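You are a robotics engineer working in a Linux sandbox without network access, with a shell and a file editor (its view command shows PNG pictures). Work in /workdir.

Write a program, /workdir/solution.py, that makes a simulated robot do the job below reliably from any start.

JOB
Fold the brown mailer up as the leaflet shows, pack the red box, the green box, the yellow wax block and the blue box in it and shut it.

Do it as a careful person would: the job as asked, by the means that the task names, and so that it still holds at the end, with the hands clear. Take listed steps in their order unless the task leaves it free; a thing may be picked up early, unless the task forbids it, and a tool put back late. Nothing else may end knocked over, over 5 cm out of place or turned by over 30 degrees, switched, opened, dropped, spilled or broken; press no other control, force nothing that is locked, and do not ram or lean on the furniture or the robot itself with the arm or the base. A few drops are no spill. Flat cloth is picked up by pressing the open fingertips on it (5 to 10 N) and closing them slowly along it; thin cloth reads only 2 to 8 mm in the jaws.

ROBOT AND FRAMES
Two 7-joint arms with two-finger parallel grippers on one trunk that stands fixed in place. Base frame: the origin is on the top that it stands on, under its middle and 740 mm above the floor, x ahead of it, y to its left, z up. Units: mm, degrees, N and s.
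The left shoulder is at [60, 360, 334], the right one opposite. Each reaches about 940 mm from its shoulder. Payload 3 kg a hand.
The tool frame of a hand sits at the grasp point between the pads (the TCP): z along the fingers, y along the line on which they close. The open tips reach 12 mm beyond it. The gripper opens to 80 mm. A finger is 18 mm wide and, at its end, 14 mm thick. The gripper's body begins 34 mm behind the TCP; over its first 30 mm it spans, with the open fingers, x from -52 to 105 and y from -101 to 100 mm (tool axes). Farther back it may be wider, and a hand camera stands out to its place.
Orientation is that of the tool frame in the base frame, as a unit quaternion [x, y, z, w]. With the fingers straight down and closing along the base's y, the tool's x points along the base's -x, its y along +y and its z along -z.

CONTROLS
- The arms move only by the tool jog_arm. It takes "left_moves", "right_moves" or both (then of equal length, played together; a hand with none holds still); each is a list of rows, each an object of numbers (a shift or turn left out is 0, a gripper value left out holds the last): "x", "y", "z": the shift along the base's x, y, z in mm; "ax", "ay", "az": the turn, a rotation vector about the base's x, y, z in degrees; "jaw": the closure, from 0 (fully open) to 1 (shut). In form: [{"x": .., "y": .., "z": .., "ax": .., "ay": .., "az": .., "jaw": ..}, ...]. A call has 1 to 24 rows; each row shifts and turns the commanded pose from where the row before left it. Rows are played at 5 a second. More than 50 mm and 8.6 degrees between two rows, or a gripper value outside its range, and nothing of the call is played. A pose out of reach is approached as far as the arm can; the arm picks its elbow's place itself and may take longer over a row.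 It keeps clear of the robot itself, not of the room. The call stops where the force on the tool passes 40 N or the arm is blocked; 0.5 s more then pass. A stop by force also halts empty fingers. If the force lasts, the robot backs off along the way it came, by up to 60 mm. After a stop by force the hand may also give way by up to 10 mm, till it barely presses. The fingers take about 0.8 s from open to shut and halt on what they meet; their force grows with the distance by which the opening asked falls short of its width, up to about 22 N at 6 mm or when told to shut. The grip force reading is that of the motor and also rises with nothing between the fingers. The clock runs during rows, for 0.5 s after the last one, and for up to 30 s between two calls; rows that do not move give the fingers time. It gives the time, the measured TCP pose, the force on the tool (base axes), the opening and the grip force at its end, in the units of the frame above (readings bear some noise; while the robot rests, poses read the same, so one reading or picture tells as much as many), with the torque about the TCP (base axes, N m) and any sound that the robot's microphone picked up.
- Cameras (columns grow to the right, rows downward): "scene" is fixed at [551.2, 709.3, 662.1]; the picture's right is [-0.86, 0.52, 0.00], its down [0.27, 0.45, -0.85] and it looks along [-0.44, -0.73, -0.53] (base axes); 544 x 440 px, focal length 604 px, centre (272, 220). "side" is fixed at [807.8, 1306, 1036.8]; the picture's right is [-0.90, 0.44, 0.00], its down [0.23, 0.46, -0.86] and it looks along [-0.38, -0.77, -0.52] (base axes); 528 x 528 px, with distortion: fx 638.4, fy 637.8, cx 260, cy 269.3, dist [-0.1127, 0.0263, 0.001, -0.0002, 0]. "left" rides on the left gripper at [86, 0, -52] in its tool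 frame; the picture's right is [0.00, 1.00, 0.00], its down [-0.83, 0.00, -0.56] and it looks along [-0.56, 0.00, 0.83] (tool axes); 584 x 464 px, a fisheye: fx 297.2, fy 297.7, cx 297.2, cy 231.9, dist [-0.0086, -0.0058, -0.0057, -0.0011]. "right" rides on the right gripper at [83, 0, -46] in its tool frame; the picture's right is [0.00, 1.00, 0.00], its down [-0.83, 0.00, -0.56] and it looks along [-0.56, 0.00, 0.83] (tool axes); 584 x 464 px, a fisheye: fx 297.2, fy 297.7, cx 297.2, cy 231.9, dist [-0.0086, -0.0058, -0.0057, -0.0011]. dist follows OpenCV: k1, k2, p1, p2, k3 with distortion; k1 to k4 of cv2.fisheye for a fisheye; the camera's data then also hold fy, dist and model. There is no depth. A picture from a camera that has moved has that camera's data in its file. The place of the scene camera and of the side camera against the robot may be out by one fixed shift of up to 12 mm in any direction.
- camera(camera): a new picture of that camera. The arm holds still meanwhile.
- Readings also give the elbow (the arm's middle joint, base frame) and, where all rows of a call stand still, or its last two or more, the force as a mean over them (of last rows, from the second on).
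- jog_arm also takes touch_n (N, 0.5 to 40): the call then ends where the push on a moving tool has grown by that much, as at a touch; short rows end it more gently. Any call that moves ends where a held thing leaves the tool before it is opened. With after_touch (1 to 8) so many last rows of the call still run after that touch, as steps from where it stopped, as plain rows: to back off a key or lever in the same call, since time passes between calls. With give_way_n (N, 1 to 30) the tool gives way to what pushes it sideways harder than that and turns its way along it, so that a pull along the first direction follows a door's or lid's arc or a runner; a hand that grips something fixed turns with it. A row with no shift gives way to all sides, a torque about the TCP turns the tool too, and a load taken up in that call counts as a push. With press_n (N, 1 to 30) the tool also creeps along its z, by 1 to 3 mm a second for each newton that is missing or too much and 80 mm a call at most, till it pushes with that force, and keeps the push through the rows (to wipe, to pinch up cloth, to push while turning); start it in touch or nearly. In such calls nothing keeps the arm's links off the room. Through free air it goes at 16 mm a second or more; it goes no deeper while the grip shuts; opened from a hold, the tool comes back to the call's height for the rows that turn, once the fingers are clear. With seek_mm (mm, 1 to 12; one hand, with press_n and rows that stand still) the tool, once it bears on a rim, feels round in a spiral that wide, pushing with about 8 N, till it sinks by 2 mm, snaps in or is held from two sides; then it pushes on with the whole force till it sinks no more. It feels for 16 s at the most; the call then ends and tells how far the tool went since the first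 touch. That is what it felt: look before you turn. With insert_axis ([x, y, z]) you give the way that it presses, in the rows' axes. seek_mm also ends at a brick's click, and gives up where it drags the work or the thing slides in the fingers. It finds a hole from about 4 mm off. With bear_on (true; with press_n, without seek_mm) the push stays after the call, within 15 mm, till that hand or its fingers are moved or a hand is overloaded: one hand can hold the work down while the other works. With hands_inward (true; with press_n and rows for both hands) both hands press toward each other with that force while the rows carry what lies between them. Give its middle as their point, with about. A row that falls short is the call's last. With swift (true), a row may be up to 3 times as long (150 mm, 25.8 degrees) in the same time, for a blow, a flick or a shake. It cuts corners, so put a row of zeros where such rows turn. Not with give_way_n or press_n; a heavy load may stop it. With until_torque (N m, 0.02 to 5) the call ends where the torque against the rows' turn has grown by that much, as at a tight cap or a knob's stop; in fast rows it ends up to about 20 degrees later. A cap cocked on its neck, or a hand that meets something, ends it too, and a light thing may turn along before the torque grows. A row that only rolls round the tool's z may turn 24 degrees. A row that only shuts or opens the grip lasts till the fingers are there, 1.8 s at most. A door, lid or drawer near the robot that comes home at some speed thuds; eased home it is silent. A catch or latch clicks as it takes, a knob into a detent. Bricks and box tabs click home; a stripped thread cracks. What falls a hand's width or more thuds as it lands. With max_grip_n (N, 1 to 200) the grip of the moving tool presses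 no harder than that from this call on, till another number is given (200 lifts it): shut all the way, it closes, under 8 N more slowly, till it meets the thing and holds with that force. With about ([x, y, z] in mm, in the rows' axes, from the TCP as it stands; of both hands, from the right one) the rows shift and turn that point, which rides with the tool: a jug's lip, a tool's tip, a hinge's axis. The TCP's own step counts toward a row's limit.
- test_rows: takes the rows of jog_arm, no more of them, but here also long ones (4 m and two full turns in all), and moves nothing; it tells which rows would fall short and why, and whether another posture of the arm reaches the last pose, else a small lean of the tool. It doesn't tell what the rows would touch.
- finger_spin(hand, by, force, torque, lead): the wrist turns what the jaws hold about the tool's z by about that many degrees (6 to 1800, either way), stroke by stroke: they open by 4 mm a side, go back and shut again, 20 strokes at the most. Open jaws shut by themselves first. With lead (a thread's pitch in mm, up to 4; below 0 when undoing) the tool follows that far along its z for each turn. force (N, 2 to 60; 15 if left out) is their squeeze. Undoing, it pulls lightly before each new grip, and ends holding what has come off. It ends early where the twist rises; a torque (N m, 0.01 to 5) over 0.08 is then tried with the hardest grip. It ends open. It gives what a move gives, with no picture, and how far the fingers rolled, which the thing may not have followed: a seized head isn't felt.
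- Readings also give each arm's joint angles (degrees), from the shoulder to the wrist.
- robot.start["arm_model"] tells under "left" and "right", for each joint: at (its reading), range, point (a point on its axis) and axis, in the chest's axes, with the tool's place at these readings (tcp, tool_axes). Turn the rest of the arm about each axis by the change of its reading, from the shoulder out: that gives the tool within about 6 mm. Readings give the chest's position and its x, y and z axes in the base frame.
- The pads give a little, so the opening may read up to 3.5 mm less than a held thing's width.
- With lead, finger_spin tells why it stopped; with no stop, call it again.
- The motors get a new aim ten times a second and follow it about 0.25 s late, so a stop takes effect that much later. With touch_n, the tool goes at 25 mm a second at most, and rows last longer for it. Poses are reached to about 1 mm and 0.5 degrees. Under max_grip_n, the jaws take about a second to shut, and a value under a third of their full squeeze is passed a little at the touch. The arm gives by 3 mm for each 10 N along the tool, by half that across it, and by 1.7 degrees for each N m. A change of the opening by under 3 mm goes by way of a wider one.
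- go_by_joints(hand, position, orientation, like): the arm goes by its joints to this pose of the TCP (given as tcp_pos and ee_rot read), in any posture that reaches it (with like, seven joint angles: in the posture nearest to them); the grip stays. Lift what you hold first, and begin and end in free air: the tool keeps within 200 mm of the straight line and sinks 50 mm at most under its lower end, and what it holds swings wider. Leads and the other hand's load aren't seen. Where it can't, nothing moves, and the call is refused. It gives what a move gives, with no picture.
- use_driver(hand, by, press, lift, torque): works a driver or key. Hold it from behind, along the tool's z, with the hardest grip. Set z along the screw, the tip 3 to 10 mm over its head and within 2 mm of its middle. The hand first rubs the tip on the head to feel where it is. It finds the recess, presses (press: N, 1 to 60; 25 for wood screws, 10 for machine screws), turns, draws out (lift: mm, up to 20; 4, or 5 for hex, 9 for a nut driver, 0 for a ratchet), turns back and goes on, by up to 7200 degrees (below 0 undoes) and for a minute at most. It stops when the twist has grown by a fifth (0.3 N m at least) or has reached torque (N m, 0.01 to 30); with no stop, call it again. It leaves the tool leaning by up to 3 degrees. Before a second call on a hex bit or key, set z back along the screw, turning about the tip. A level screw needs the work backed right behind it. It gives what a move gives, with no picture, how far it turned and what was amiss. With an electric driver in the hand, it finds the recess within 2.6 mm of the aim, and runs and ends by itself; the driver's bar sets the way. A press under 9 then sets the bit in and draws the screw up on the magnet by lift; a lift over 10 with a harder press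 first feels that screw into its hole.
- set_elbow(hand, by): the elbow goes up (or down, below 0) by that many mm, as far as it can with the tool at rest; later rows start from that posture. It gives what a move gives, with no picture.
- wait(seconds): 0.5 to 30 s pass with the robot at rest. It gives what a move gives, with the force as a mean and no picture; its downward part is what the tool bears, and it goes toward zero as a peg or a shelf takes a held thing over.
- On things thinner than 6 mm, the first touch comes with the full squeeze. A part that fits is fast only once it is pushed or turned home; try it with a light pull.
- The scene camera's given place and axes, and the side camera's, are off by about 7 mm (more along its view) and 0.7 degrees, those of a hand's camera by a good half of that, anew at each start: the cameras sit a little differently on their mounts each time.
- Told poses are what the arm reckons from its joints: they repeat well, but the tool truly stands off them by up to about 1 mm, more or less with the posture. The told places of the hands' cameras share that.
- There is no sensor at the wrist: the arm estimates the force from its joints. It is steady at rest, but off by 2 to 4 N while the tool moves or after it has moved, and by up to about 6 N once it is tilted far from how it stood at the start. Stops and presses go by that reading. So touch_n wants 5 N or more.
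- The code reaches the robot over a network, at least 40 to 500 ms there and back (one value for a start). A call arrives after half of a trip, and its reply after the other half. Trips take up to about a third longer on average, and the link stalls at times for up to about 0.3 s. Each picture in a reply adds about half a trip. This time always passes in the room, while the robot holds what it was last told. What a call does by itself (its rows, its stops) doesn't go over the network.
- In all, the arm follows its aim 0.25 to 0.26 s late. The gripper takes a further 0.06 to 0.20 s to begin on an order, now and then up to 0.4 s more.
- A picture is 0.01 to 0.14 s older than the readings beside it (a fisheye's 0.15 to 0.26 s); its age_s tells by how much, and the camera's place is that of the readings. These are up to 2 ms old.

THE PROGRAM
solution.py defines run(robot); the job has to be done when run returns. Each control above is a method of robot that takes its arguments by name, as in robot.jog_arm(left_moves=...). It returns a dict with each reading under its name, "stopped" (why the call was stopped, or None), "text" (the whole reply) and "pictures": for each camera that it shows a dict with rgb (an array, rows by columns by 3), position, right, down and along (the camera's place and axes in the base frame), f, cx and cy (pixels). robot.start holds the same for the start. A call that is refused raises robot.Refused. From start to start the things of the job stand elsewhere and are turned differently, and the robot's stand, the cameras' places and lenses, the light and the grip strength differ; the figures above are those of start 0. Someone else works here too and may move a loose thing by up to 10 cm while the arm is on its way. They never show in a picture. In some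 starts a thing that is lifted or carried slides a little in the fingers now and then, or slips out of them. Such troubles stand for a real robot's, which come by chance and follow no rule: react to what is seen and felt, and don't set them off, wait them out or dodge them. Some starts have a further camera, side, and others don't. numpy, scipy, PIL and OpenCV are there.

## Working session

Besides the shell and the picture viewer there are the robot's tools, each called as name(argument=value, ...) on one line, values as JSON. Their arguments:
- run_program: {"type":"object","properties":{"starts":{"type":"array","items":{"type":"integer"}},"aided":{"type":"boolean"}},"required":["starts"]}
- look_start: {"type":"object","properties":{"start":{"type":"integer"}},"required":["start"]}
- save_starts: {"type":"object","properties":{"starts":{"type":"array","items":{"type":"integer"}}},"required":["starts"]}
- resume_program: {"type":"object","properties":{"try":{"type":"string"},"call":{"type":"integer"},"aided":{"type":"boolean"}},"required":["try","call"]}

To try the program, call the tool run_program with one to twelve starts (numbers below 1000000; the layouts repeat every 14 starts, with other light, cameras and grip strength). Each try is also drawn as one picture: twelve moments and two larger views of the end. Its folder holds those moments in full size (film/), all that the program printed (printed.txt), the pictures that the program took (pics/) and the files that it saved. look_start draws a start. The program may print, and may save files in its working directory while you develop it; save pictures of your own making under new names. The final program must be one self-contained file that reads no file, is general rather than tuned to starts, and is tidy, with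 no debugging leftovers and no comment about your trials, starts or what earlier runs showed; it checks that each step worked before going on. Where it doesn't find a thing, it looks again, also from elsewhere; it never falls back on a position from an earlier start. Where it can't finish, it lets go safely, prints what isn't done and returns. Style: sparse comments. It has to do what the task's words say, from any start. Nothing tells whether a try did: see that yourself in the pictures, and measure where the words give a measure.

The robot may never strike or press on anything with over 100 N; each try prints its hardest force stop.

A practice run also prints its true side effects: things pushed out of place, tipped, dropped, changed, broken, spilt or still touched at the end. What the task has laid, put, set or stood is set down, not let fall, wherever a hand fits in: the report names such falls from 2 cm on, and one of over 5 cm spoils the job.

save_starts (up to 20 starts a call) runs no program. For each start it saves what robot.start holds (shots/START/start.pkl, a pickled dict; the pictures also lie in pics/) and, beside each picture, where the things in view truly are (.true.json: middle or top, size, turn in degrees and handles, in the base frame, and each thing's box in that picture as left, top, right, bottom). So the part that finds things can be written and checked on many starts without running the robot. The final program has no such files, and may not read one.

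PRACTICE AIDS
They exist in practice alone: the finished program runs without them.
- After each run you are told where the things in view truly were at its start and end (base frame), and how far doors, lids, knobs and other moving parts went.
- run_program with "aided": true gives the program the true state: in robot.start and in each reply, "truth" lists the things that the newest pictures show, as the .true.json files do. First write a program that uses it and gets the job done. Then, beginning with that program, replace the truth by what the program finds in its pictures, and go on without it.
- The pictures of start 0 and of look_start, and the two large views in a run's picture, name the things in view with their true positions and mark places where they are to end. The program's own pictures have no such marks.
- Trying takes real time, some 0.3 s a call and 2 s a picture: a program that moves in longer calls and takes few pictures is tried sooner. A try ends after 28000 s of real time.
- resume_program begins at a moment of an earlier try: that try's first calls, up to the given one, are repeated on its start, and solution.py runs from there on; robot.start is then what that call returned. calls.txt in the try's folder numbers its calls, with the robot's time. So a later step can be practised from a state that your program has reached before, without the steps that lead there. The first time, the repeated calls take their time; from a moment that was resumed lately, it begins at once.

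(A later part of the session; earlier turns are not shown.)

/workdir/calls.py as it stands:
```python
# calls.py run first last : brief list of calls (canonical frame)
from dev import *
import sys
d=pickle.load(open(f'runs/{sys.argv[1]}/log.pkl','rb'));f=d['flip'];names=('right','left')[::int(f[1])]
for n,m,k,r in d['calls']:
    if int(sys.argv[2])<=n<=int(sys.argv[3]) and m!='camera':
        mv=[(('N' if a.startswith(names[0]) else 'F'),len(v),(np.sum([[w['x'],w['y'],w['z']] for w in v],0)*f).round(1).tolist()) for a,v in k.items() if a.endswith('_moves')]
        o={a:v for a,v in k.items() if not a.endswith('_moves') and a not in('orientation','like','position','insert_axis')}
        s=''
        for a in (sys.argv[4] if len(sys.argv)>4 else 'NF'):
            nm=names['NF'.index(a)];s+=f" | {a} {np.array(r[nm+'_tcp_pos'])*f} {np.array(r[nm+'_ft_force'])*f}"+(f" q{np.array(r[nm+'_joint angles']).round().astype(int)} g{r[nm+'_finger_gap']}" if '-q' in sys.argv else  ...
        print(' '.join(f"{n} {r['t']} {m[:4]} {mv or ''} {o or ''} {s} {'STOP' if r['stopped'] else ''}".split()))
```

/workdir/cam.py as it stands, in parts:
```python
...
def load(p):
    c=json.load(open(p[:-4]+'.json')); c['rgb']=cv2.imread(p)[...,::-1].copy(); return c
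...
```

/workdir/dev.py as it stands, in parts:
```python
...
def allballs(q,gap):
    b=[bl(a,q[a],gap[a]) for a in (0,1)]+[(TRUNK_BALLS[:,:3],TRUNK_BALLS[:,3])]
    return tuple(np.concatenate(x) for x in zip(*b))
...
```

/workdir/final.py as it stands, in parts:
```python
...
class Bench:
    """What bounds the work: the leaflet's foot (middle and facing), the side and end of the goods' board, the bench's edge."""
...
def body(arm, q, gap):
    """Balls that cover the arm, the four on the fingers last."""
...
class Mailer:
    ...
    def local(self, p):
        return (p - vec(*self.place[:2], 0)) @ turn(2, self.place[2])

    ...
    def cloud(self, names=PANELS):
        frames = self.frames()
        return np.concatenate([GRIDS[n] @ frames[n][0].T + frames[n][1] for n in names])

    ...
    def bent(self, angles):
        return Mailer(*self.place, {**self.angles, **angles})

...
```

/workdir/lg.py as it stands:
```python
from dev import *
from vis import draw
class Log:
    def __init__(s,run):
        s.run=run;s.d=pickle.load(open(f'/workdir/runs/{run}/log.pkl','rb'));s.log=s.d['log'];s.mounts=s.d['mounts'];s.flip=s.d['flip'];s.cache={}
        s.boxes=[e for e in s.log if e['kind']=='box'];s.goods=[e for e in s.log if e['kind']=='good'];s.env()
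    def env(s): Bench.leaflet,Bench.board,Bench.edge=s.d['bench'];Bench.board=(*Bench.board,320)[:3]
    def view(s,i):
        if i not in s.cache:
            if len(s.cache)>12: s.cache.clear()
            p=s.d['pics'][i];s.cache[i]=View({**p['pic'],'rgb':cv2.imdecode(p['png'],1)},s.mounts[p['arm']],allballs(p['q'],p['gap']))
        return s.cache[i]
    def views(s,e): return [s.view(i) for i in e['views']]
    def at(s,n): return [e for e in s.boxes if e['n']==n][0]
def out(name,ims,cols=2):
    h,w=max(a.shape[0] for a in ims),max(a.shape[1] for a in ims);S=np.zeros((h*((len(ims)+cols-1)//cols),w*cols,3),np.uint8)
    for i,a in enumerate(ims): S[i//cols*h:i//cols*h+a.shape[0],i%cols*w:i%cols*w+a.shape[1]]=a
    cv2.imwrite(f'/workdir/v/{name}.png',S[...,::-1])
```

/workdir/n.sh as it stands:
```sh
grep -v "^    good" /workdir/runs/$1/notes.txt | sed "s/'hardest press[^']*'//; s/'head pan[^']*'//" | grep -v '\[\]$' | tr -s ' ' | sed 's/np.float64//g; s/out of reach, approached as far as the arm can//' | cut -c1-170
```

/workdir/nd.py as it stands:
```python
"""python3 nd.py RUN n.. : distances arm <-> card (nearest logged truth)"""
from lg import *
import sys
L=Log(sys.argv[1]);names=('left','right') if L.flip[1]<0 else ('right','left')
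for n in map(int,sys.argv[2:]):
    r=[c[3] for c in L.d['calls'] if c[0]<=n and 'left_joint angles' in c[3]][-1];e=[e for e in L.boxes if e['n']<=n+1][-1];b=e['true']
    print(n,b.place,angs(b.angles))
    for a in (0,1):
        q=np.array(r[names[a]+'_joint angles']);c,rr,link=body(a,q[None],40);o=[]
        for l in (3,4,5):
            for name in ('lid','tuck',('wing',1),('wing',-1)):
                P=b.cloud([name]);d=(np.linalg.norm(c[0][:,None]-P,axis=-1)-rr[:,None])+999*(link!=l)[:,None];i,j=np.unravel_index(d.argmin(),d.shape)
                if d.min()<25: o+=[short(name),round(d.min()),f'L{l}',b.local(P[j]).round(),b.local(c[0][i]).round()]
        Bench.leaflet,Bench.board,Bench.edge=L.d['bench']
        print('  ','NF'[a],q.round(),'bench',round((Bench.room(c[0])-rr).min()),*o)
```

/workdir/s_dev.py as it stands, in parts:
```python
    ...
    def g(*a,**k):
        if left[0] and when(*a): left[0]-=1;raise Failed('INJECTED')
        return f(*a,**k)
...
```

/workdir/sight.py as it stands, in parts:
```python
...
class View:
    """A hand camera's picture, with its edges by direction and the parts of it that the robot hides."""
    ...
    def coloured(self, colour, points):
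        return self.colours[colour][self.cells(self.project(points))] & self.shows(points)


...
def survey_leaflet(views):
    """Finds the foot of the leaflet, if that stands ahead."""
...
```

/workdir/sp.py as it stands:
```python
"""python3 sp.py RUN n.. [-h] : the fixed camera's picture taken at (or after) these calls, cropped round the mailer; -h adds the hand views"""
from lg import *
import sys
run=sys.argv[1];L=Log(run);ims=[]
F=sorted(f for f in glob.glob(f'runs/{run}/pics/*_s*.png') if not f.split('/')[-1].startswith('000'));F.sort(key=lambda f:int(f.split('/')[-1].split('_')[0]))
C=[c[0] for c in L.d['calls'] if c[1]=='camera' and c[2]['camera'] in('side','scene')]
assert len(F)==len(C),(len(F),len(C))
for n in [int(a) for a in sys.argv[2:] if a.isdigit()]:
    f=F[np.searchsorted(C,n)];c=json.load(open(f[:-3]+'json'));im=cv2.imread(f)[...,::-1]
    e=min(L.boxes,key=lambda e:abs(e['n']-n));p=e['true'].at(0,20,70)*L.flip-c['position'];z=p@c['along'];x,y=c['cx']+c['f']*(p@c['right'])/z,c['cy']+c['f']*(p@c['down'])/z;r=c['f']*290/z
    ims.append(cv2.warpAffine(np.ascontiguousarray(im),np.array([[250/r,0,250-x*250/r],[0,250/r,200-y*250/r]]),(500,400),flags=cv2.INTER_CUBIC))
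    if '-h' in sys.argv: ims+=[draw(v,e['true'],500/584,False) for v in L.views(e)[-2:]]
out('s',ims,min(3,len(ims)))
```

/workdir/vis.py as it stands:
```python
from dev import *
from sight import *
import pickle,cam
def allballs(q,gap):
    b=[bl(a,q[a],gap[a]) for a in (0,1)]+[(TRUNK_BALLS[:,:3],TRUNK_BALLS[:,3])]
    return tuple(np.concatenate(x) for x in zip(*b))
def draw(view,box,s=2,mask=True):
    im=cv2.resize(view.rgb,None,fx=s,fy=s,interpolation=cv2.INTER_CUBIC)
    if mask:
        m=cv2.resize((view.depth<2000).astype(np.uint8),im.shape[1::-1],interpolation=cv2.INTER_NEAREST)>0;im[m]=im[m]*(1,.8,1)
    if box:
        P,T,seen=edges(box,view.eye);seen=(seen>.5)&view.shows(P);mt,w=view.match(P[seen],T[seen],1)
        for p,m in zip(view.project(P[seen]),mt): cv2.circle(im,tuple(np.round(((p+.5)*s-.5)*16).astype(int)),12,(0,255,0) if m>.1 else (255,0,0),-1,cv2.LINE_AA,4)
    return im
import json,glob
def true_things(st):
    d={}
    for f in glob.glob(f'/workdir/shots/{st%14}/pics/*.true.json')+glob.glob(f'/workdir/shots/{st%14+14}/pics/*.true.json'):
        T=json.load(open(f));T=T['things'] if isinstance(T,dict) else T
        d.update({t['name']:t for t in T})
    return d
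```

View /workdir/v/s.png

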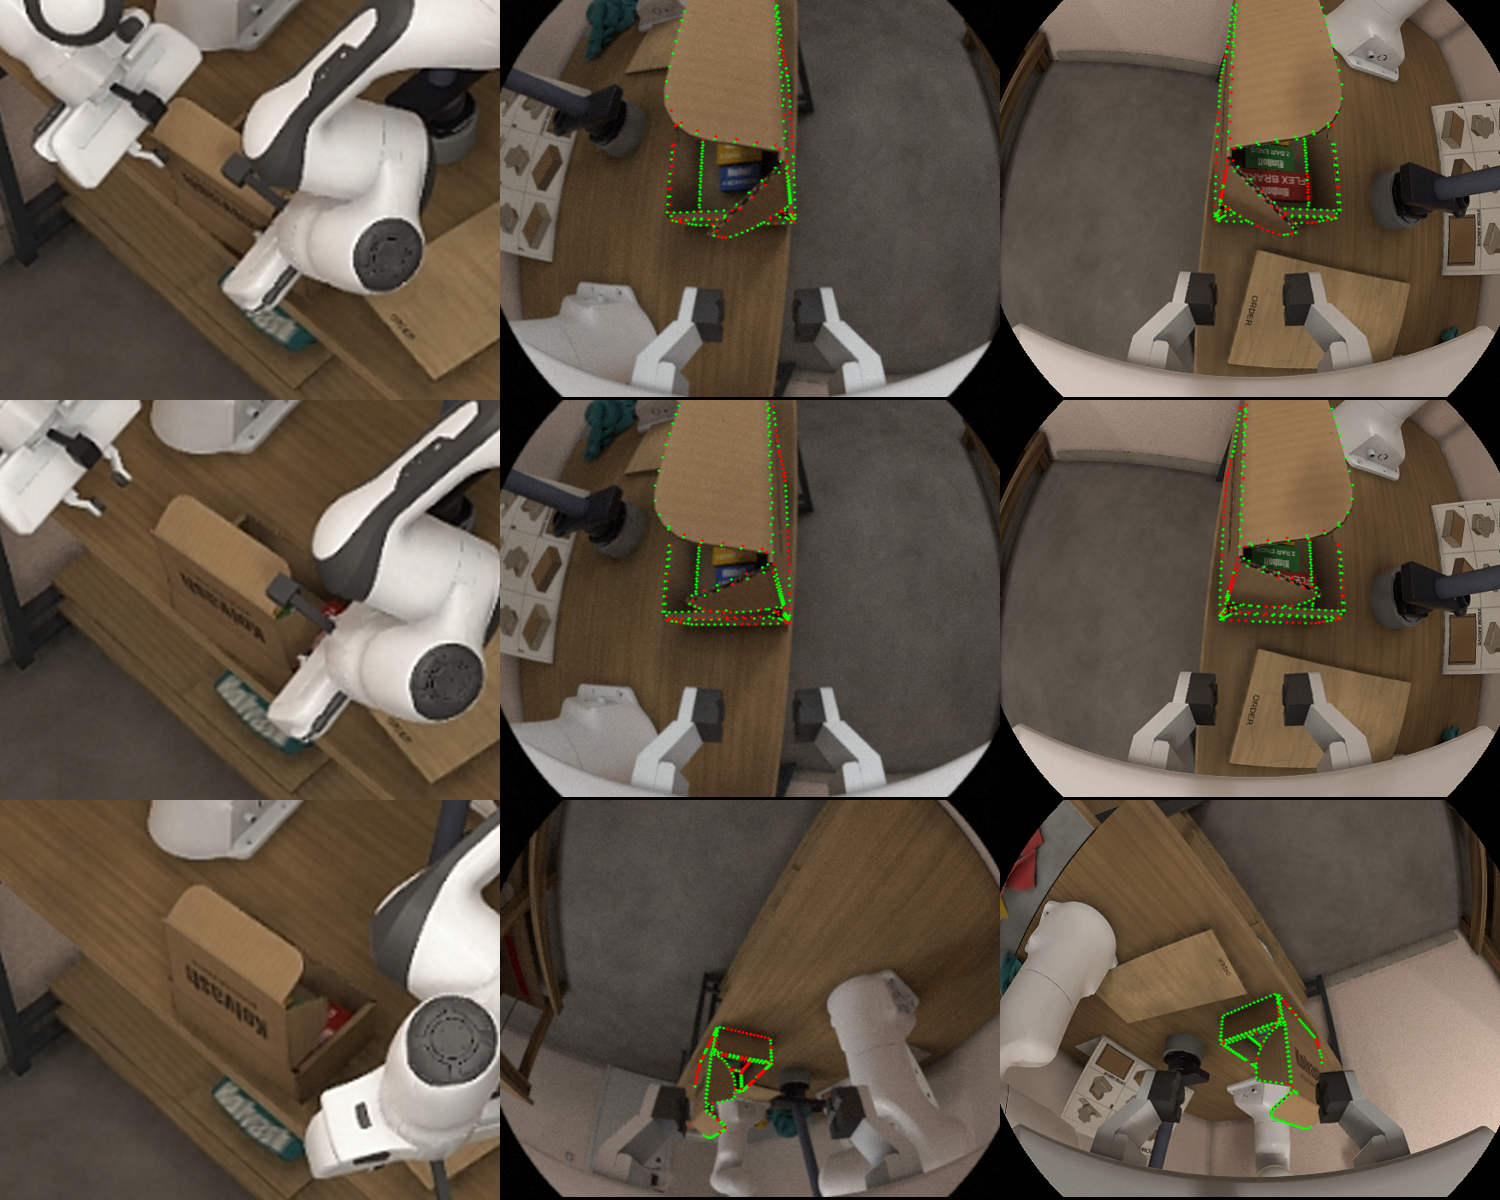

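```bash
cd /workdir && python3 - <<'E'
from lg import *
for r in ('079_start32','079_start43','079_start54'):
    L=Log(r);last=None
    for n,s in L.d['states'].items():
        t=pickle.loads(s)['things'].get('mailer leaflet');c=(t['centre'],t['yaw'])
        if c!=last: print(r,n,c)
        last=c
E
grep "^==" runs/079_start43/notes.txt | awk '{printf "%s ",$NF}'; echo; ./n.sh 079_start43 | sed -n '/^== rolling/,/^== turning/p' | head -22 | cut -c1-150; python3 nd.py 079_start43 459 512 516;  ./n.sh 079_start54 | grep -B6 -A8 "be.=-[1-9][0-9]" | grep -v "^ [NF] " | cut -c1-150 | head -40; ./n.sh 079_start54 | sed -n '/^== bending the wings/,/^== bending the tuck/p' | grep -v "^ [NF] "| cut -c1-150
```

```text
079_start32 76 ([522.0, 81.0, 133.0], -79.0)
079_start32 212 ([530.0, 82.0, 133.0], -80.0)
079_start32 424 ([531.0, 82.0, 133.0], -80.0)
079_start43 38 ([548.0, 160.0, 133.0], -91.0)
079_start43 215 ([564.0, 159.0, 133.0], -92.0)
079_start54 38 ([506.0, 105.0, 133.0], -105.0)
079_start54 184 ([514.0, 103.0, 133.0], -104.0)
079_start54 265 ([518.0, 102.0, 133.0], -103.0)
0 38 215 311 346 365 409 436 522 571 590 645 668 691 713 742 775 797 816 
== rolling a side wall in 436
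#445 t1034 unpinch/first_roll [ 258. -104. 112.] fe-=96 be-=98 outer-=91 rim-=41 inner-=14
#453 t1046 approach/first_roll [ 258. -104. 112.] fe-=92
#458 t1055 first_roll [ 258. -104. 112.] fe-=90 be-=90
 saw [-0.4 0.4 0.3] back=18 0.67
 ! 459 jog_arm ['the left forearm leant on something, up to 39 N', 'stopped in row 13 (left hand): the arm was blocked (forearm on something outside)'
WITHDRAW the left arm stopped in row 13 (left hand): the arm was blocked (forearm on something outside); the commanded pose is now the measured one
#479 t1094 find_mailer [256. -94. 111.] back=78 lid=4 outer+=48 fe-=84 be-=81 outer-=52 rim-=49 inner-=11
#484 t1131 pinch/steer/bring [256. -94. 111.] 
#490 t1140 steer/bring/present/first_roll [ 271. -106. 124.] back=73
 saw [ 0.1 1.2 -0.3] tuck=-4 0.79
#498 t1155 unpinch/first_roll [ 270. -105. 124.] fe-=89 be-=98 outer-=87 rim-=58 inner-=15
 saw [ 0.4 0.3 -0.4] tuck=-4 0.67
#506 t1166 approach/first_roll [ 269. -104. 124.] back=71 be-=95 outer-=86 rim-=60
 saw [-0.3 -0.2 0. ] tuck=-4 0.66
#511 t1174 first_roll [ 270. -101. 122.] wing+=2 be-=88 outer-=82 rim-=64
 saw [-1.3 1.2 0. ] back=14 tuck=-4 0.71
 ! 512 jog_arm ['the left forearm leant on something, up to 4 N']
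 ! 515 jog_arm ['the left forearm leant on something, up to 5 N', 'heard: click, click']
 ! 516 jog_arm ['the left forearm leant on something, up to 4 N']
#522 t1196 check_roll/first_roll [281. -88. 113.] back=85 lid=-5 wing+=6 outer-=90 rim-=80 inner-=99
 saw [-0.4 0.8 0. ] back=-6 lid=10 tuck=-11 0.67
459 [ 258. -104.  112.] front=85 back=67 lid=-4 fe+=83 be+=82 outer+=50 fe-=90 be-=90 outer-=90 rim-=42 inner-=14
   N [  21.    3.   15.  165.    7.   25. -173.] bench 89
   F [125. -16. -62. 162.   3.  27.  -5.] bench 30
512 [ 270. -101.  122.] front=86 back=71 lid=2 fe+=83 be+=83 outer+=48 wing+=2 fe-=88 be-=88 outer-=82 rim-=64 inner-=15
   N [  34.   11.    2.  158.  -25.   27. -154.] bench 66
   F [ 73.  -7.  -1. 160.  33.  26. -14.] bench 30
516 [ 270. -101.  122.] front=86 back=71 lid=2 fe+=83 be+=83 outer+=48 wing+=2 fe-=88 be-=88 outer-=82 rim-=64 inner-=15
   N [  36.   12.    1.  157.  -30.   30. -148.] bench 67
   F [ 73.  -7.  -1. 160.  33.  26. -14.] bench 30
#184 t364 back_wall [ 181. -159. -86.] back=77
== raising the front wall 184
#193 t389 pinch/steer/swing_round [ 181. -159. -86.] 
#201 t403 steer/swing_round/bring/front_wall [ 183. -196. -27.] tuck=0
#206 t413 pinch/steer/swing_round [ 183. -196. -27.] 
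#215 t431 steer/swing_round/bring/front_wall [ 240. -153. 86.] back=87 be-=-61
 saw [ 1.2 -0.2 0. ] be-=61 0.78
#222 t442 approach/drag/bring [ 233. -153. 84.] back=84
 saw [-0.4 -0.6 -0. ] be-=61 0.75
#230 t452 drag/bring/front_wall [ 241. -158. 79.] lid=-5 be-=-64
 saw [-0.4 -0.1 -0.6] lid=5 be-=64 0.74
#235 t457 approach/hold/front_wall [ 241. -158. 79.] 
 saw [-0.8 0.4 -0.5] lid=5 be-=64 0.75
#250 t486 held [ 239. -158. 78.] tilt1 front=47 back=81 lid=-2 be-=-55
#255 t488 front_wall [ 239. -158. 78.] tilt1 front=22
 saw [ 1.5 -0.2 0.2] be-=54 0.72
#259 t513 held [ 238. -158. 77.] front=145 fe+=-23 fe-=-21
#265 t519 front_wall [ 239. -158. 78.] tilt1 front=86 fe+=-10 fe-=-7
 saw [-0.6 -0. -0.4] be-=54 0.68
== folding a pair of ears in 265
#273 t545 pinch/steer/bring [ 239. -157. 78.] tilt1 be-=-52 wing-=2
 saw [-0. -1.1 -0.7] be-=52 0.78
#280 t556 unpinch/steer/bring/present [ 265. -179. 100.] tilt1 back=78 be-=-38
 saw [-0.5 -0.1 -0. ] be-=38 0.8
#289 t568 pinch/steer/bring [ 265. -179. 100.] tilt1 
 saw [ 1. 1. -0.1] be-=37 0.74
#295 t576 steer/bring/present/ears [ 264. -181. 100.] be-=-34
 saw [1.2 1.6 0.1] be-=33 0.8
#300 t592 held [ 265. -181. 100.] back=77 fe+=142
#305 t596 ears [ 264. -181. 100.] tilt1 fe+=83
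 saw [0.6 1.1 0.2] be-=32 0.75
#312 t616 held [ 264. -181. 100.] be+=141
#317 t620 ears [ 264. -181. 100.] be+=82
 saw [0.3 1.1 0.3] be-=32 0.77
== raising a side wall 317
#324 t630 steer/bring/present/side_wall [ 279. -196. 94.] tilt1 be-=-29
 saw [1.5 1.9 0. ] be-=29 0.83
#338 t666 held [ 280. -198. 94.] tilt2 front=84 back=75 fe+=90 be+=91 outer+=90 rim+=9 inner+=8
#344 t670 side_wall [ 280. -196. 94.] tilt1 fe+=83 be+=82 outer+=49 rim+=1 inner+=1
 saw [1.2 1.1 0.4] be-=29 0.71
== bending the wings 610
WITHDRAW the left arm finds no free way
#632 t1194 find_mailer [216. -45. -86.] 
#638 t1214 approach/bend_wings [216. -45. -86.] 
#644 t1221 approach/bend_wings [216. -45. -86.] 
 saw [-0.1 1.5 0.2] lid=6 0.76
#648 t1236 held [219. -45. -86.] lid=-2 wing+=100
#652 t1248 held [218. -45. -85.] wing+=52 wing-=99
#658 t1254 check_wings/bend_wings [217. -45. -85.] wing-=52
 saw [-0.3 0.1 -0.6] lid=4 0.68
== bending the tuck flap 658
```

```bash
cd /workdir && for r in 074_start17 075_start22 076_start28 076_start40 078_start33 078_start35 078_start43 079_start32 079_start43 079_start54 079_start30; do echo -n "$r: "; grep leant runs/$r/notes.txt | sed 's/jog_arm//; s/leant on something, up to//' | cut -c1-60 | tr '\n' ' ' | cut -c1-200; echo; done; cat > t.py <<'E'
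from lg import *
for r in '074_start17 075_start22 076_start28 078_start33 078_start35 079_start30 076_start40 078_start43 079_start32 079_start43 079_start54'.split():
    L=Log(r);names=('left','right') if L.flip[1]<0 else ('right','left')
    for e in L.boxes:
        if e['tag']=='first_roll':
            t=e['true'];b=t.bent({'back':86,'lid':3 if r!='078_start43' else -8})
            c=[c for c in L.d['calls'] if c[0]>e['n'] and c[1]=='jog_arm'][0];q=np.array(c[3][names[0]+'_joint angles']);cc,rr,link=body(0,q[None],40)
            P=b.cloud(['lid','tuck']);d=(np.linalg.norm(cc[0][:,None]-P,axis=-1)-rr[:,None]);i,j=np.unravel_index(d.argmin(),d.shape)
            print(r,t.place,'tuck',t.angles['tuck'],q.round(),round(d.min()),'L',link[i],b.local(P[j]).round(),b.local(cc[0][i]).round(),rr[i],c[3]['stopped'] and 'STOP')
E
python3 t.py
```

```text
074_start17:   ! 305  ['the right forearm  17 N'] 

075_start22:   ! 186  ['the left forearm  12 N']   ! 187 wait ['the left forearm  4 N']   ! 189  ['the left forearm  5 N']   ! 246  ['the right forearm  20 N'] 

076_start28:   ! 227  ['the right forearm  18 N'] 

076_start40:   ! 482  ['the left forearm  35 N', 'stopped in row 13 (left   ! 535  ['the left forearm  24 N'] 

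078_start33:   ! 224  ['the right forearm  12 N'] 

078_start35:   ! 239  ['the right forearm  20 N'] 

078_start43: 
079_start32: 
079_start43:   ! 459  ['the left forearm  39 N', 'stopped in row 13 (left   ! 512  ['the left forearm  4 N']   ! 515  ['the left forearm  5 N', 'heard: click, click']   ! 516  ['the left forearm  4 N'] 

079_start54: 
079_start30:   ! 218  ['the right forearm  10 N']   ! 219  ['the right forearm  11 N'] 

074_start17 [ 258. -102.  112.] tuck -14.2 [  60.    9.  -20.  164.  -12.   23. -152.] -27 L 4 [-24.  85. 243.] [-21.  69. 260.] 50.0 None
075_start22 [ 259. -103.  112.] tuck -14.0 [  60.    9.  -20.  164.  -12.   23. -152.] -27 L 4 [-16.  85. 243.] [-20.  69. 259.] 50.0 None
076_start28 [ 259. -103.  111.] tuck -14.2 [  22.   -9.   13.  168.    9.   34. -175.] 33 L 6 [-92.  70. 172.] [-102.   15.  174.] 22.0 None
076_start28 [236. -56. 111.] tuck -14.2 [  28.    0.   16.  165.   12.   28. -168.] 23 L 4 [-40.  85. 243.] [-38.  47. 305.] 50.0 None
078_start33 [ 259. -103.  112.] tuck -14.1 [  30.    9.    6.  162.  -20.   27. -148.] -20 L 4 [-32.  85. 243.] [-30.  63. 264.] 50.0 None
078_start35 [ 260. -104.  112.] tuck -14.8 [  30.    9.    6.  162.  -20.   27. -148.] -19 L 4 [-32.  86. 243.] [-30.  64. 264.] 50.0 None
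079_start30 [ 259. -102.  112.] tuck -14.1 [  30.    9.    7.  162.  -20.   27. -147.] -20 L 4 [-32.  85. 243.] [-31.  64. 264.] 50.0 None
076_start40 [ 257. -102.  112.] tuck 0.6 [  23.    3.   13.  166.    7.   24. -172.] 1 L 4 [-24.  70. 245.] [-21.  43. 288.] 50.0 STOP
076_start40 [ 262. -100.  110.] tuck 3.9 [  36.    8.    1.  162.  -17.   27. -148.] -29 L 4 [-32.  67. 245.] [-29.  65. 265.] 50.0 None
078_start43 [284. -94. 110.] tuck -1.1 [  30.   11.    5.  158.  -18.   29. -149.] 0 L 4 [-24. 106. 241.] [-27.  63. 264.] 50.0 None
079_start32 [ 258. -106.  112.] tuck 0.3 [  28.    8.    7.  163.  -21.   27. -147.] -28 L 4 [-32.  71. 245.] [-31.  63. 265.] 50.0 STOP
079_start43 [ 258. -104.  112.] tuck 0.4 [  21.    3.   15.  165.    7.   25. -173.] 3 L 4 [-24.  71. 245.] [-20.  41. 288.] 50.0 STOP
079_start43 [ 270. -101.  122.] tuck 1.3 [  34.   11.    2.  158.  -25.   27. -154.] -32 L 4 [-16.  70. 245.] [-17.  61. 261.] 50.0 None
079_start54 [ 256. -103.  112.] tuck -0.8 [  29.    9.    8.  162.  -20.   27. -147.] -28 L 4 [-32.  72. 245.] [-30.  62. 264.] 50.0 None
```

```bash
cd /workdir && python3 - <<'E'
from lg import *
for r in ('078_start43','079_start32','079_start43','079_start54'):
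    L=Log(r);print(r,[(e['tag'][:9],e['true'].angles['back'],e['true'].angles['lid']) for e in L.boxes if e['tag'] in('back_wall','check_roll/first_roll','approach/bend_lid','steer/bring/present/side_wall')][:6])
E
for r in 32 43 54; do ./n.sh 079_start$r | sed -n '/== raising the back/,/== raising the front/p' | grep "held\|force\|drag/bring/b" | tail -5| cut -c1-100; done; python3 calls.py 079_start43 160 200 N | cut -c1-120 | grep -v wait | head -24; ./n.sh 079_start54 | sed -n '/^#206/,/^#215/p'; python3 calls.py 079_start54 207 212 F -q; python3 sp.py 079_start54 201 215 222; grep -n "" runs/079_start30/notes.txt | grep -B4 -A3 "! 218" | cut -c1-170
```

```text
078_start43 [('back_wall', 73.8, -12.5), ('steer/bri', 73.1, -14.3), ('steer/bri', 67.8, -14.3), ('check_rol', 85.6, -12.1), ('approach/', 85.7, -16.2), ('approach/', 83.9, -26.8)]
079_start32 [('back_wall', 76.7, 3.3), ('steer/bri', 67.6, -3.6), ('check_rol', 84.6, -6.4), ('approach/', 85.3, -5.6), ('approach/', 85.7, 20.6), ('approach/', 85.5, 21.3)]
079_start43 [('back_wall', 77.2, 2.2), ('steer/bri', 66.3, -3.5), ('check_rol', 85.4, -4.7), ('approach/', 85.5, -4.2)]
079_start54 [('back_wall', 77.0, 1.8), ('steer/bri', 75.4, -3.1), ('steer/bri', 70.2, -4.4), ('check_rol', 84.7, -6.7), ('approach/', 85.5, -6.0)]
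#153 t306 held [ 123. -147. -93.] back=73 lid=22
#175 t336 drag/bring/back_wall [ 193. -156. -93.] 
#190 t368 held [ 193. -157. -93.] tilt1 back=88 lid=19
#195 t400 held [ 192. -158. -93.] back=134 lid=-35
#203 t412 held [ 192. -158. -93.] back=83 lid=3 tuck=-1
#165 t366 drag/bring/back_wall [ 205. -180. -101.] 
#178 t384 drag/bring/back_wall [ 209. -177. -101.] 
#193 t422 held [ 209. -178. -101.] tilt1 back=89 lid=17
#198 t455 held [ 208. -179. -101.] back=135 lid=-32
#206 t471 held [ 208. -179. -101.] back=84 lid=2 tuck=-1
#124 t240 held [ 123. -152. -86.] back=77 lid=16
#147 t274 drag/bring/back_wall [ 183. -156. -86.] 
#161 t306 held [ 183. -157. -86.] tilt1 back=92 lid=14
#166 t338 held [ 181. -159. -86.] back=135 lid=-39
#174 t351 held [ 181. -159. -86.] back=84 lid=2 tuck=-1
160 362.6 jog_ [('F', 18, [54.9, 0.4, 0.0])] | N [ 370. -520. 300.] [ 0.5 -1. -0.1]
161 364.3 jog_ [('F', 4, [0.0, -0.0, 100.0])] | N [ 370. -520. 299.9] [ 0.8 -0.8 0.5]
166 370.5 go_b {'hand': 'right'} | N [ 370. -520. 300.] [ 0.5 -0.3 0.8]
171 377.3 jog_ [('F', 4, [-0.4, 0.0, -84.0])] | N [ 369.9 -520.1 300. ] [-0.2 -0.7 1.4]
172 379.3 jog_ [('F', 5, [0.0, -0.0, -6.0])] | N [ 369.9 -520. 300. ] [-0.3 -0.7 1.3]
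173 381.0 jog_ [('F', 4, [6.4, 7.9, 0.0])] | N [ 370. -520. 300.] [-0.4 -0.9 1.3]
174 382.8 jog_ [('F', 4, [0.0, -0.0, 100.0])] | N [ 370. -520. 299.9] [-0.3 -1.1 1.4]
179 389.6 go_b {'hand': 'right'} | N [ 369.9 -520. 300. ] [ 0. -0.8 1.7]
180 391.0 go_b {'hand': 'right'} | N [ 369.8 -520. 300. ] [ 0.1 -0.8 1.7]
185 397.7 jog_ [('F', 4, [-0.4, 0.1, -85.0])] | N [ 369.9 -520.1 300. ] [-0.3 -0.9 1.4]
186 399.5 jog_ [('F', 4, [0.0, -0.0, -5.0])] | N [ 369.9 -520. 300. ] [-0.6 -0.7 1.4]
187 401.9 jog_ [('F', 7, [0.0, -0.0, 0.0])] {'press_n': 18, 'bear_on': True} | N [ 369.9 -520. 300.1] [-0.2 -0.9 1.6]
188 407.4 go_b {'hand': 'left'} | N [ 479. -202.6 185. ] [-0.7 -0.8 1.3]
189 408.7 jog_ [('N', 1, [0.0, -0.0, -0.0])] | N [ 477.8 -202.4 185.1] [-0.8 -1.1 1.2]
190 414.5 jog_ [('N', 24, [-216.2, 40.5, 23.1])] | N [ 261.8 -161.5 207.8] [0.8 1.5 0.3]
191 415.6 jog_ [('N', 1, [-13.4, 2.5, -1.6])] | N [ 248.7 -159.1 206.2] [0.6 1.5 0.3]
194 427.9 jog_ [('N', 24, [62.8, -11.8, 16.9])] | N [ 311.4 -170.9 223.5] [-0.4 0.4 -0.2]
195 434.1 jog_ [('N', 24, [15.7, -2.9, -111.9])] | N [ 328.2 -173.7 112.5] [-0.1 -1.2 5.3]
196 439.4 jog_ [('N', 21, [-77.4, 14.5, -68.8])] | N [ 254. -159.9 44.8] [ 8. -3.4 4.6]
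199 459.0 jog_ [('N', 11, [107.8, -20.2, 152.6])] | N [ 358.7 -180.1 195.8] [-2.3 0.4 0.4]
200 460.1 jog_ [('F', 1, [0.0, -0.0, 12.0])] | N [ 358.5 -179.9 195.4] [-1.9 0.3 0.5]
#206 t413 pinch/steer/swing_round [ 183. -196. -27.] 
#215 t431 steer/swing_round/bring/front_wall [ 240. -153. 86.] back=87 be-=-61
207 418.9 jog_ [('F', 10, [-22.0, -42.6, -63.1])] | F [ 244.6 -161. 230.9] [ 1. 0.1 -2.4] q[ 59 8 12 124 -2 48 -135] g2.6
208 424.3 jog_ [('F', 24, [-68.8, 66.5, 0.0])] | F [176.2 -94.3 230.8] [-1.5 -2.3 -2.7] q[ 63 -5 13 141 1 44 -54] g2.6
209 427.3 jog_ [('F', 12, [4.6, -30.7, 0.0])] | F [ 179.9 -125.3 231.2] [ 0.6 0.1 -2. ] q[ 61 0 15 135 0 45 -14] g2.6
210 429.2 jog_ [('F', 3, [0.0, -0.0, 0.0])] {'max_grip_n': 200} | F [ 180. -125.3 231. ] [-0.1 -0.9 -2.3] q[ 61 0 15 135 0 45 -14] g59.7
211 430.2 jog_ [('F', 2, [0.0, -0.0, 50.0])] | F [ 180.4 -124.6 281.2] [-1. -0.2 -1. ] q[ 61 -5 15 132 2 53 -15] g59.7
212 431.4 wait {'seconds': 0.5} | F [ 180.3 -124.7 280.8] [-0.2 0.6 -1.4] q[ 61 -5 15 132 2 53 -15] g59.7
76:       N [-110.7  -26.7   42.3] err [0.3 0.1 0.3] F [ 0.9 -1.  -0.2] q [   8   16   19  156  -31   10 -170] gap 59.7
77:       F [ 70.7 -66.3  49.9] err [-0.3 -0.1  0. ] F [ 0.2  0.6 -0.4] q [ 55  17   5 157  10  -4   8] gap 2.7
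78:#215 t479 ears [278. -90. 138.]  fe-=82
79:    saw [ 0.9  0.  -1. ] tuck=5 0.66
80:  ! 218 jog_arm ['the right forearm leant on something, up to 10 N']
81:  ! 219 jog_arm ['the right forearm leant on something, up to 11 N']
82:#221 t498   held [277. -90. 137.]  be+=88 be-=141
83:       N [-111.4   31.2   41.7] err [0.  0.1 0.6] F [ 0.9 -0.1  0. ] q [ -28   18   47  161  -30   18 -179] gap 70.0
```

View /workdir/v/s.png

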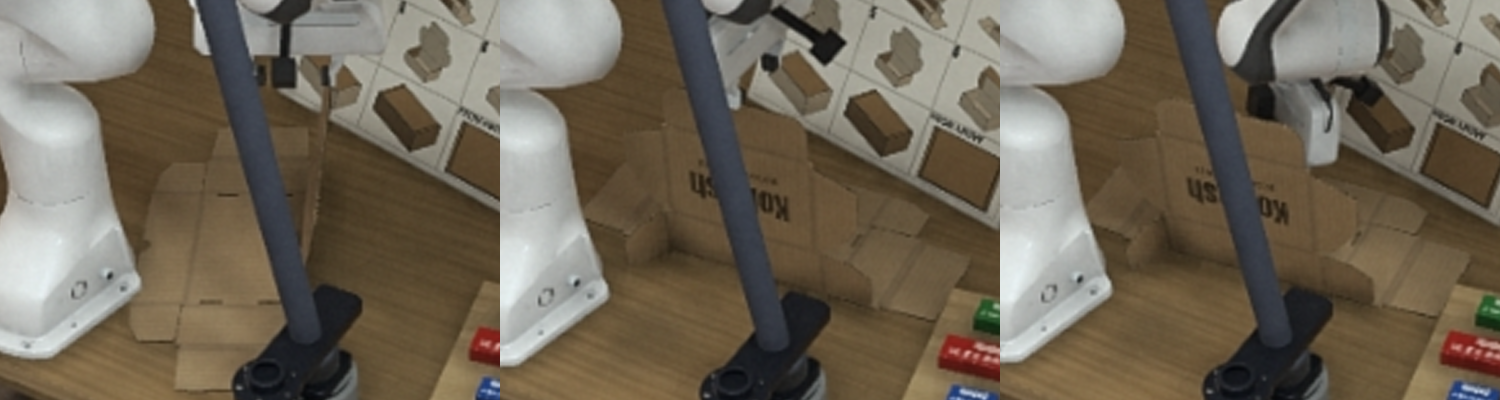

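```bash
cd /workdir && cat > t.py <<'E'
from lg import *
for run in ('079_start32','079_start43','079_start54','078_start43'):
    L=Log(run);F=sorted((f for f in glob.glob(f'runs/{run}/pics/*_s*.png') if not f.split('/')[-1].startswith('000')),key=lambda f:int(f.split('/')[-1].split('_')[0]))
    C=[c[0] for c in L.d['calls'] if c[1]=='camera' and c[2]['camera'] in('side','scene')]
    c=json.load(open(F[0][:-3]+'json'));t=[pickle.loads(s)['things']['mailer leaflet']['centre'] for s in L.d['states'].values()]
    p=np.array(t[0])-c['position'];z=p@c['along'];x,y=int(c['cx']+c['f']*(p@c['right'])/z),int(c['cy']+c['f']*(p@c['down'])/z);r=int(c['f']*130/z)
    a=cv2.imread(F[2],0);m=np.zeros_like(a);m[max(0,y-r):y+r,max(0,x-r):x+r]=1;m&=cv2.dilate((a>np.percentile(a[m>0],75)).astype(np.uint8),np.ones((5,5)))
    P=cv2.goodFeaturesToTrack(a,60,.05,3,mask=m);o=[];last=0
    for f,n in zip(F,C):
        if n>270: break
        Q,ok,err=cv2.calcOpticalFlowPyrLK(a,cv2.imread(f,0),P,None,winSize=(11,11),maxLevel=2);g=(ok[:,0]>0)&(err[:,0]<9)
        if g.sum()>8:
            d=np.median(np.linalg.norm((Q-P)[g,0],axis=1))*z/c['f']
            if abs(d-last)>1.5: o.append((n,round(d)));last=d
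    print(run,t[0],t[-1],o)
E
python3 t.py; ./n.sh 079_start43 | sed -n '/== raising the back/,/^#165/p' | grep -v "approach\|saw\|^ [NF] " | cut -c1-120
```

```text
079_start32 [522.0, 81.0, 133.0] [531.0, 82.0, 133.0] [(127, 8)]
079_start43 [548.0, 160.0, 133.0] [564.0, 159.0, 133.0] [(107, 12)]
079_start54 [506.0, 105.0, 133.0] [518.0, 102.0, 133.0] [(101, 7), (215, 12), (230, 37)]
078_start43 [548.0, 160.0, 133.0] [564.0, 159.0, 133.0] [(100, 12)]
== raising the back wall 38
#52 t116 drag/bring/start_lid/back_wall [ 125. -174. -99.] 
 ! 71 jog_arm ['stopped in row 5 (right hand): force at 40 N']
#77 t183 held [ 122. -177. -99.] 
#82 t186 start_lid/back_wall [ 122. -177. -99.] 
#94 t230 held [ 120. -178. -99.] back=47 lid=22 tuck=4
#99 t234 start_lid/back_wall [ 120. -178. -99.] back=16 lid=6 tuck=1
 ! 110 jog_arm ['stopped in row 17 (right hand): force at 40 N']
#116 t265 drag/bring/raise_lid/back_wall [ 162. -175. -101.] back=18
#129 t284 drag/bring/raise_lid/back_wall [ 168. -174. -101.] 
#143 t327 held [ 167. -175. -101.] back=75 lid=20
#149 t333 raise_lid/back_wall [ 167. -175. -101.] back=34 lid=9
#165 t366 drag/bring/back_wall [ 205. -180. -101.] 
```

```bash
cd /workdir && cat > t.py <<'E'
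from lg import *
import sight
ims=[]
for run in '075_start15 075_start18 075_start26 076_start29 076_start32 076_start40 078_start32 078_start43 079_start32 079_start43 079_start54 079_start30 078_start33 078_start35 076_start28 075_start22 074_start17'.split():
    L=Log(run);st=int(run.split('start')[1])%14;ids=[2,3] if L.flip[1]<0 else [0,1];o=[]
    for cal in (0,1):
        V=[View({**p['pic'],'rgb':cv2.imdecode(p['png'],1)},L.mounts[p['arm']]*cal,allballs(p['q'],p['gap'])) for p in (L.d['pics'][i] for i in ids)]
        o.append(survey_leaflet(V) and np.round(Bench.leaflet))
    print(run,{1:(449,-158,1),4:(418,-56,-11),12:(415,-135,14.4)}.get(st),*o)
    if run[:3] in('079',) or run=='078_start32':
        points = np.moveaxis(np.mgrid[250:520:2, -450:300:2, 0:1][..., 0], 0, -1)
        w=np.any([view.coloured("white", points) for view in V], 0).astype(np.uint8)*255;ims.append(np.dstack([w]*3))
out('s',ims,3)
E
python3 t.py
```

```text
075_start15 (449, -158, 1) [ 456. -162.    2.] [ 454. -160.    1.]
075_start18 (418, -56, -11) [426. -62. -11.] [429. -60. -11.]
075_start26 (415, -135, 14.4) [ 416. -138.   15.] [ 414. -133.   15.]
076_start29 (449, -158, 1) [ 445. -142.    1.] [ 453. -166.    1.]
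076_start32 (418, -56, -11) [428. -67. -11.] [430. -70. -11.]
076_start40 (415, -135, 14.4) [ 416. -131.   14.] [ 413. -128.   14.]
078_start32 (418, -56, -11) [427. -68. -11.] [430. -63. -11.]
078_start43 (449, -158, 1) [ 454. -167.    2.] [ 453. -199.    2.]
079_start32 (418, -56, -11) False [430. -69. -11.]
079_start43 (449, -158, 1) [ 454. -170.    2.] [ 452. -187.    1.]
079_start54 (415, -135, 14.4) [ 415. -138.   15.] [ 411. -122.   14.]
079_start30 None False False
078_start33 None False False
078_start35 None False False
076_start28 None False False
075_start22 None False False
074_start17 None False False
```

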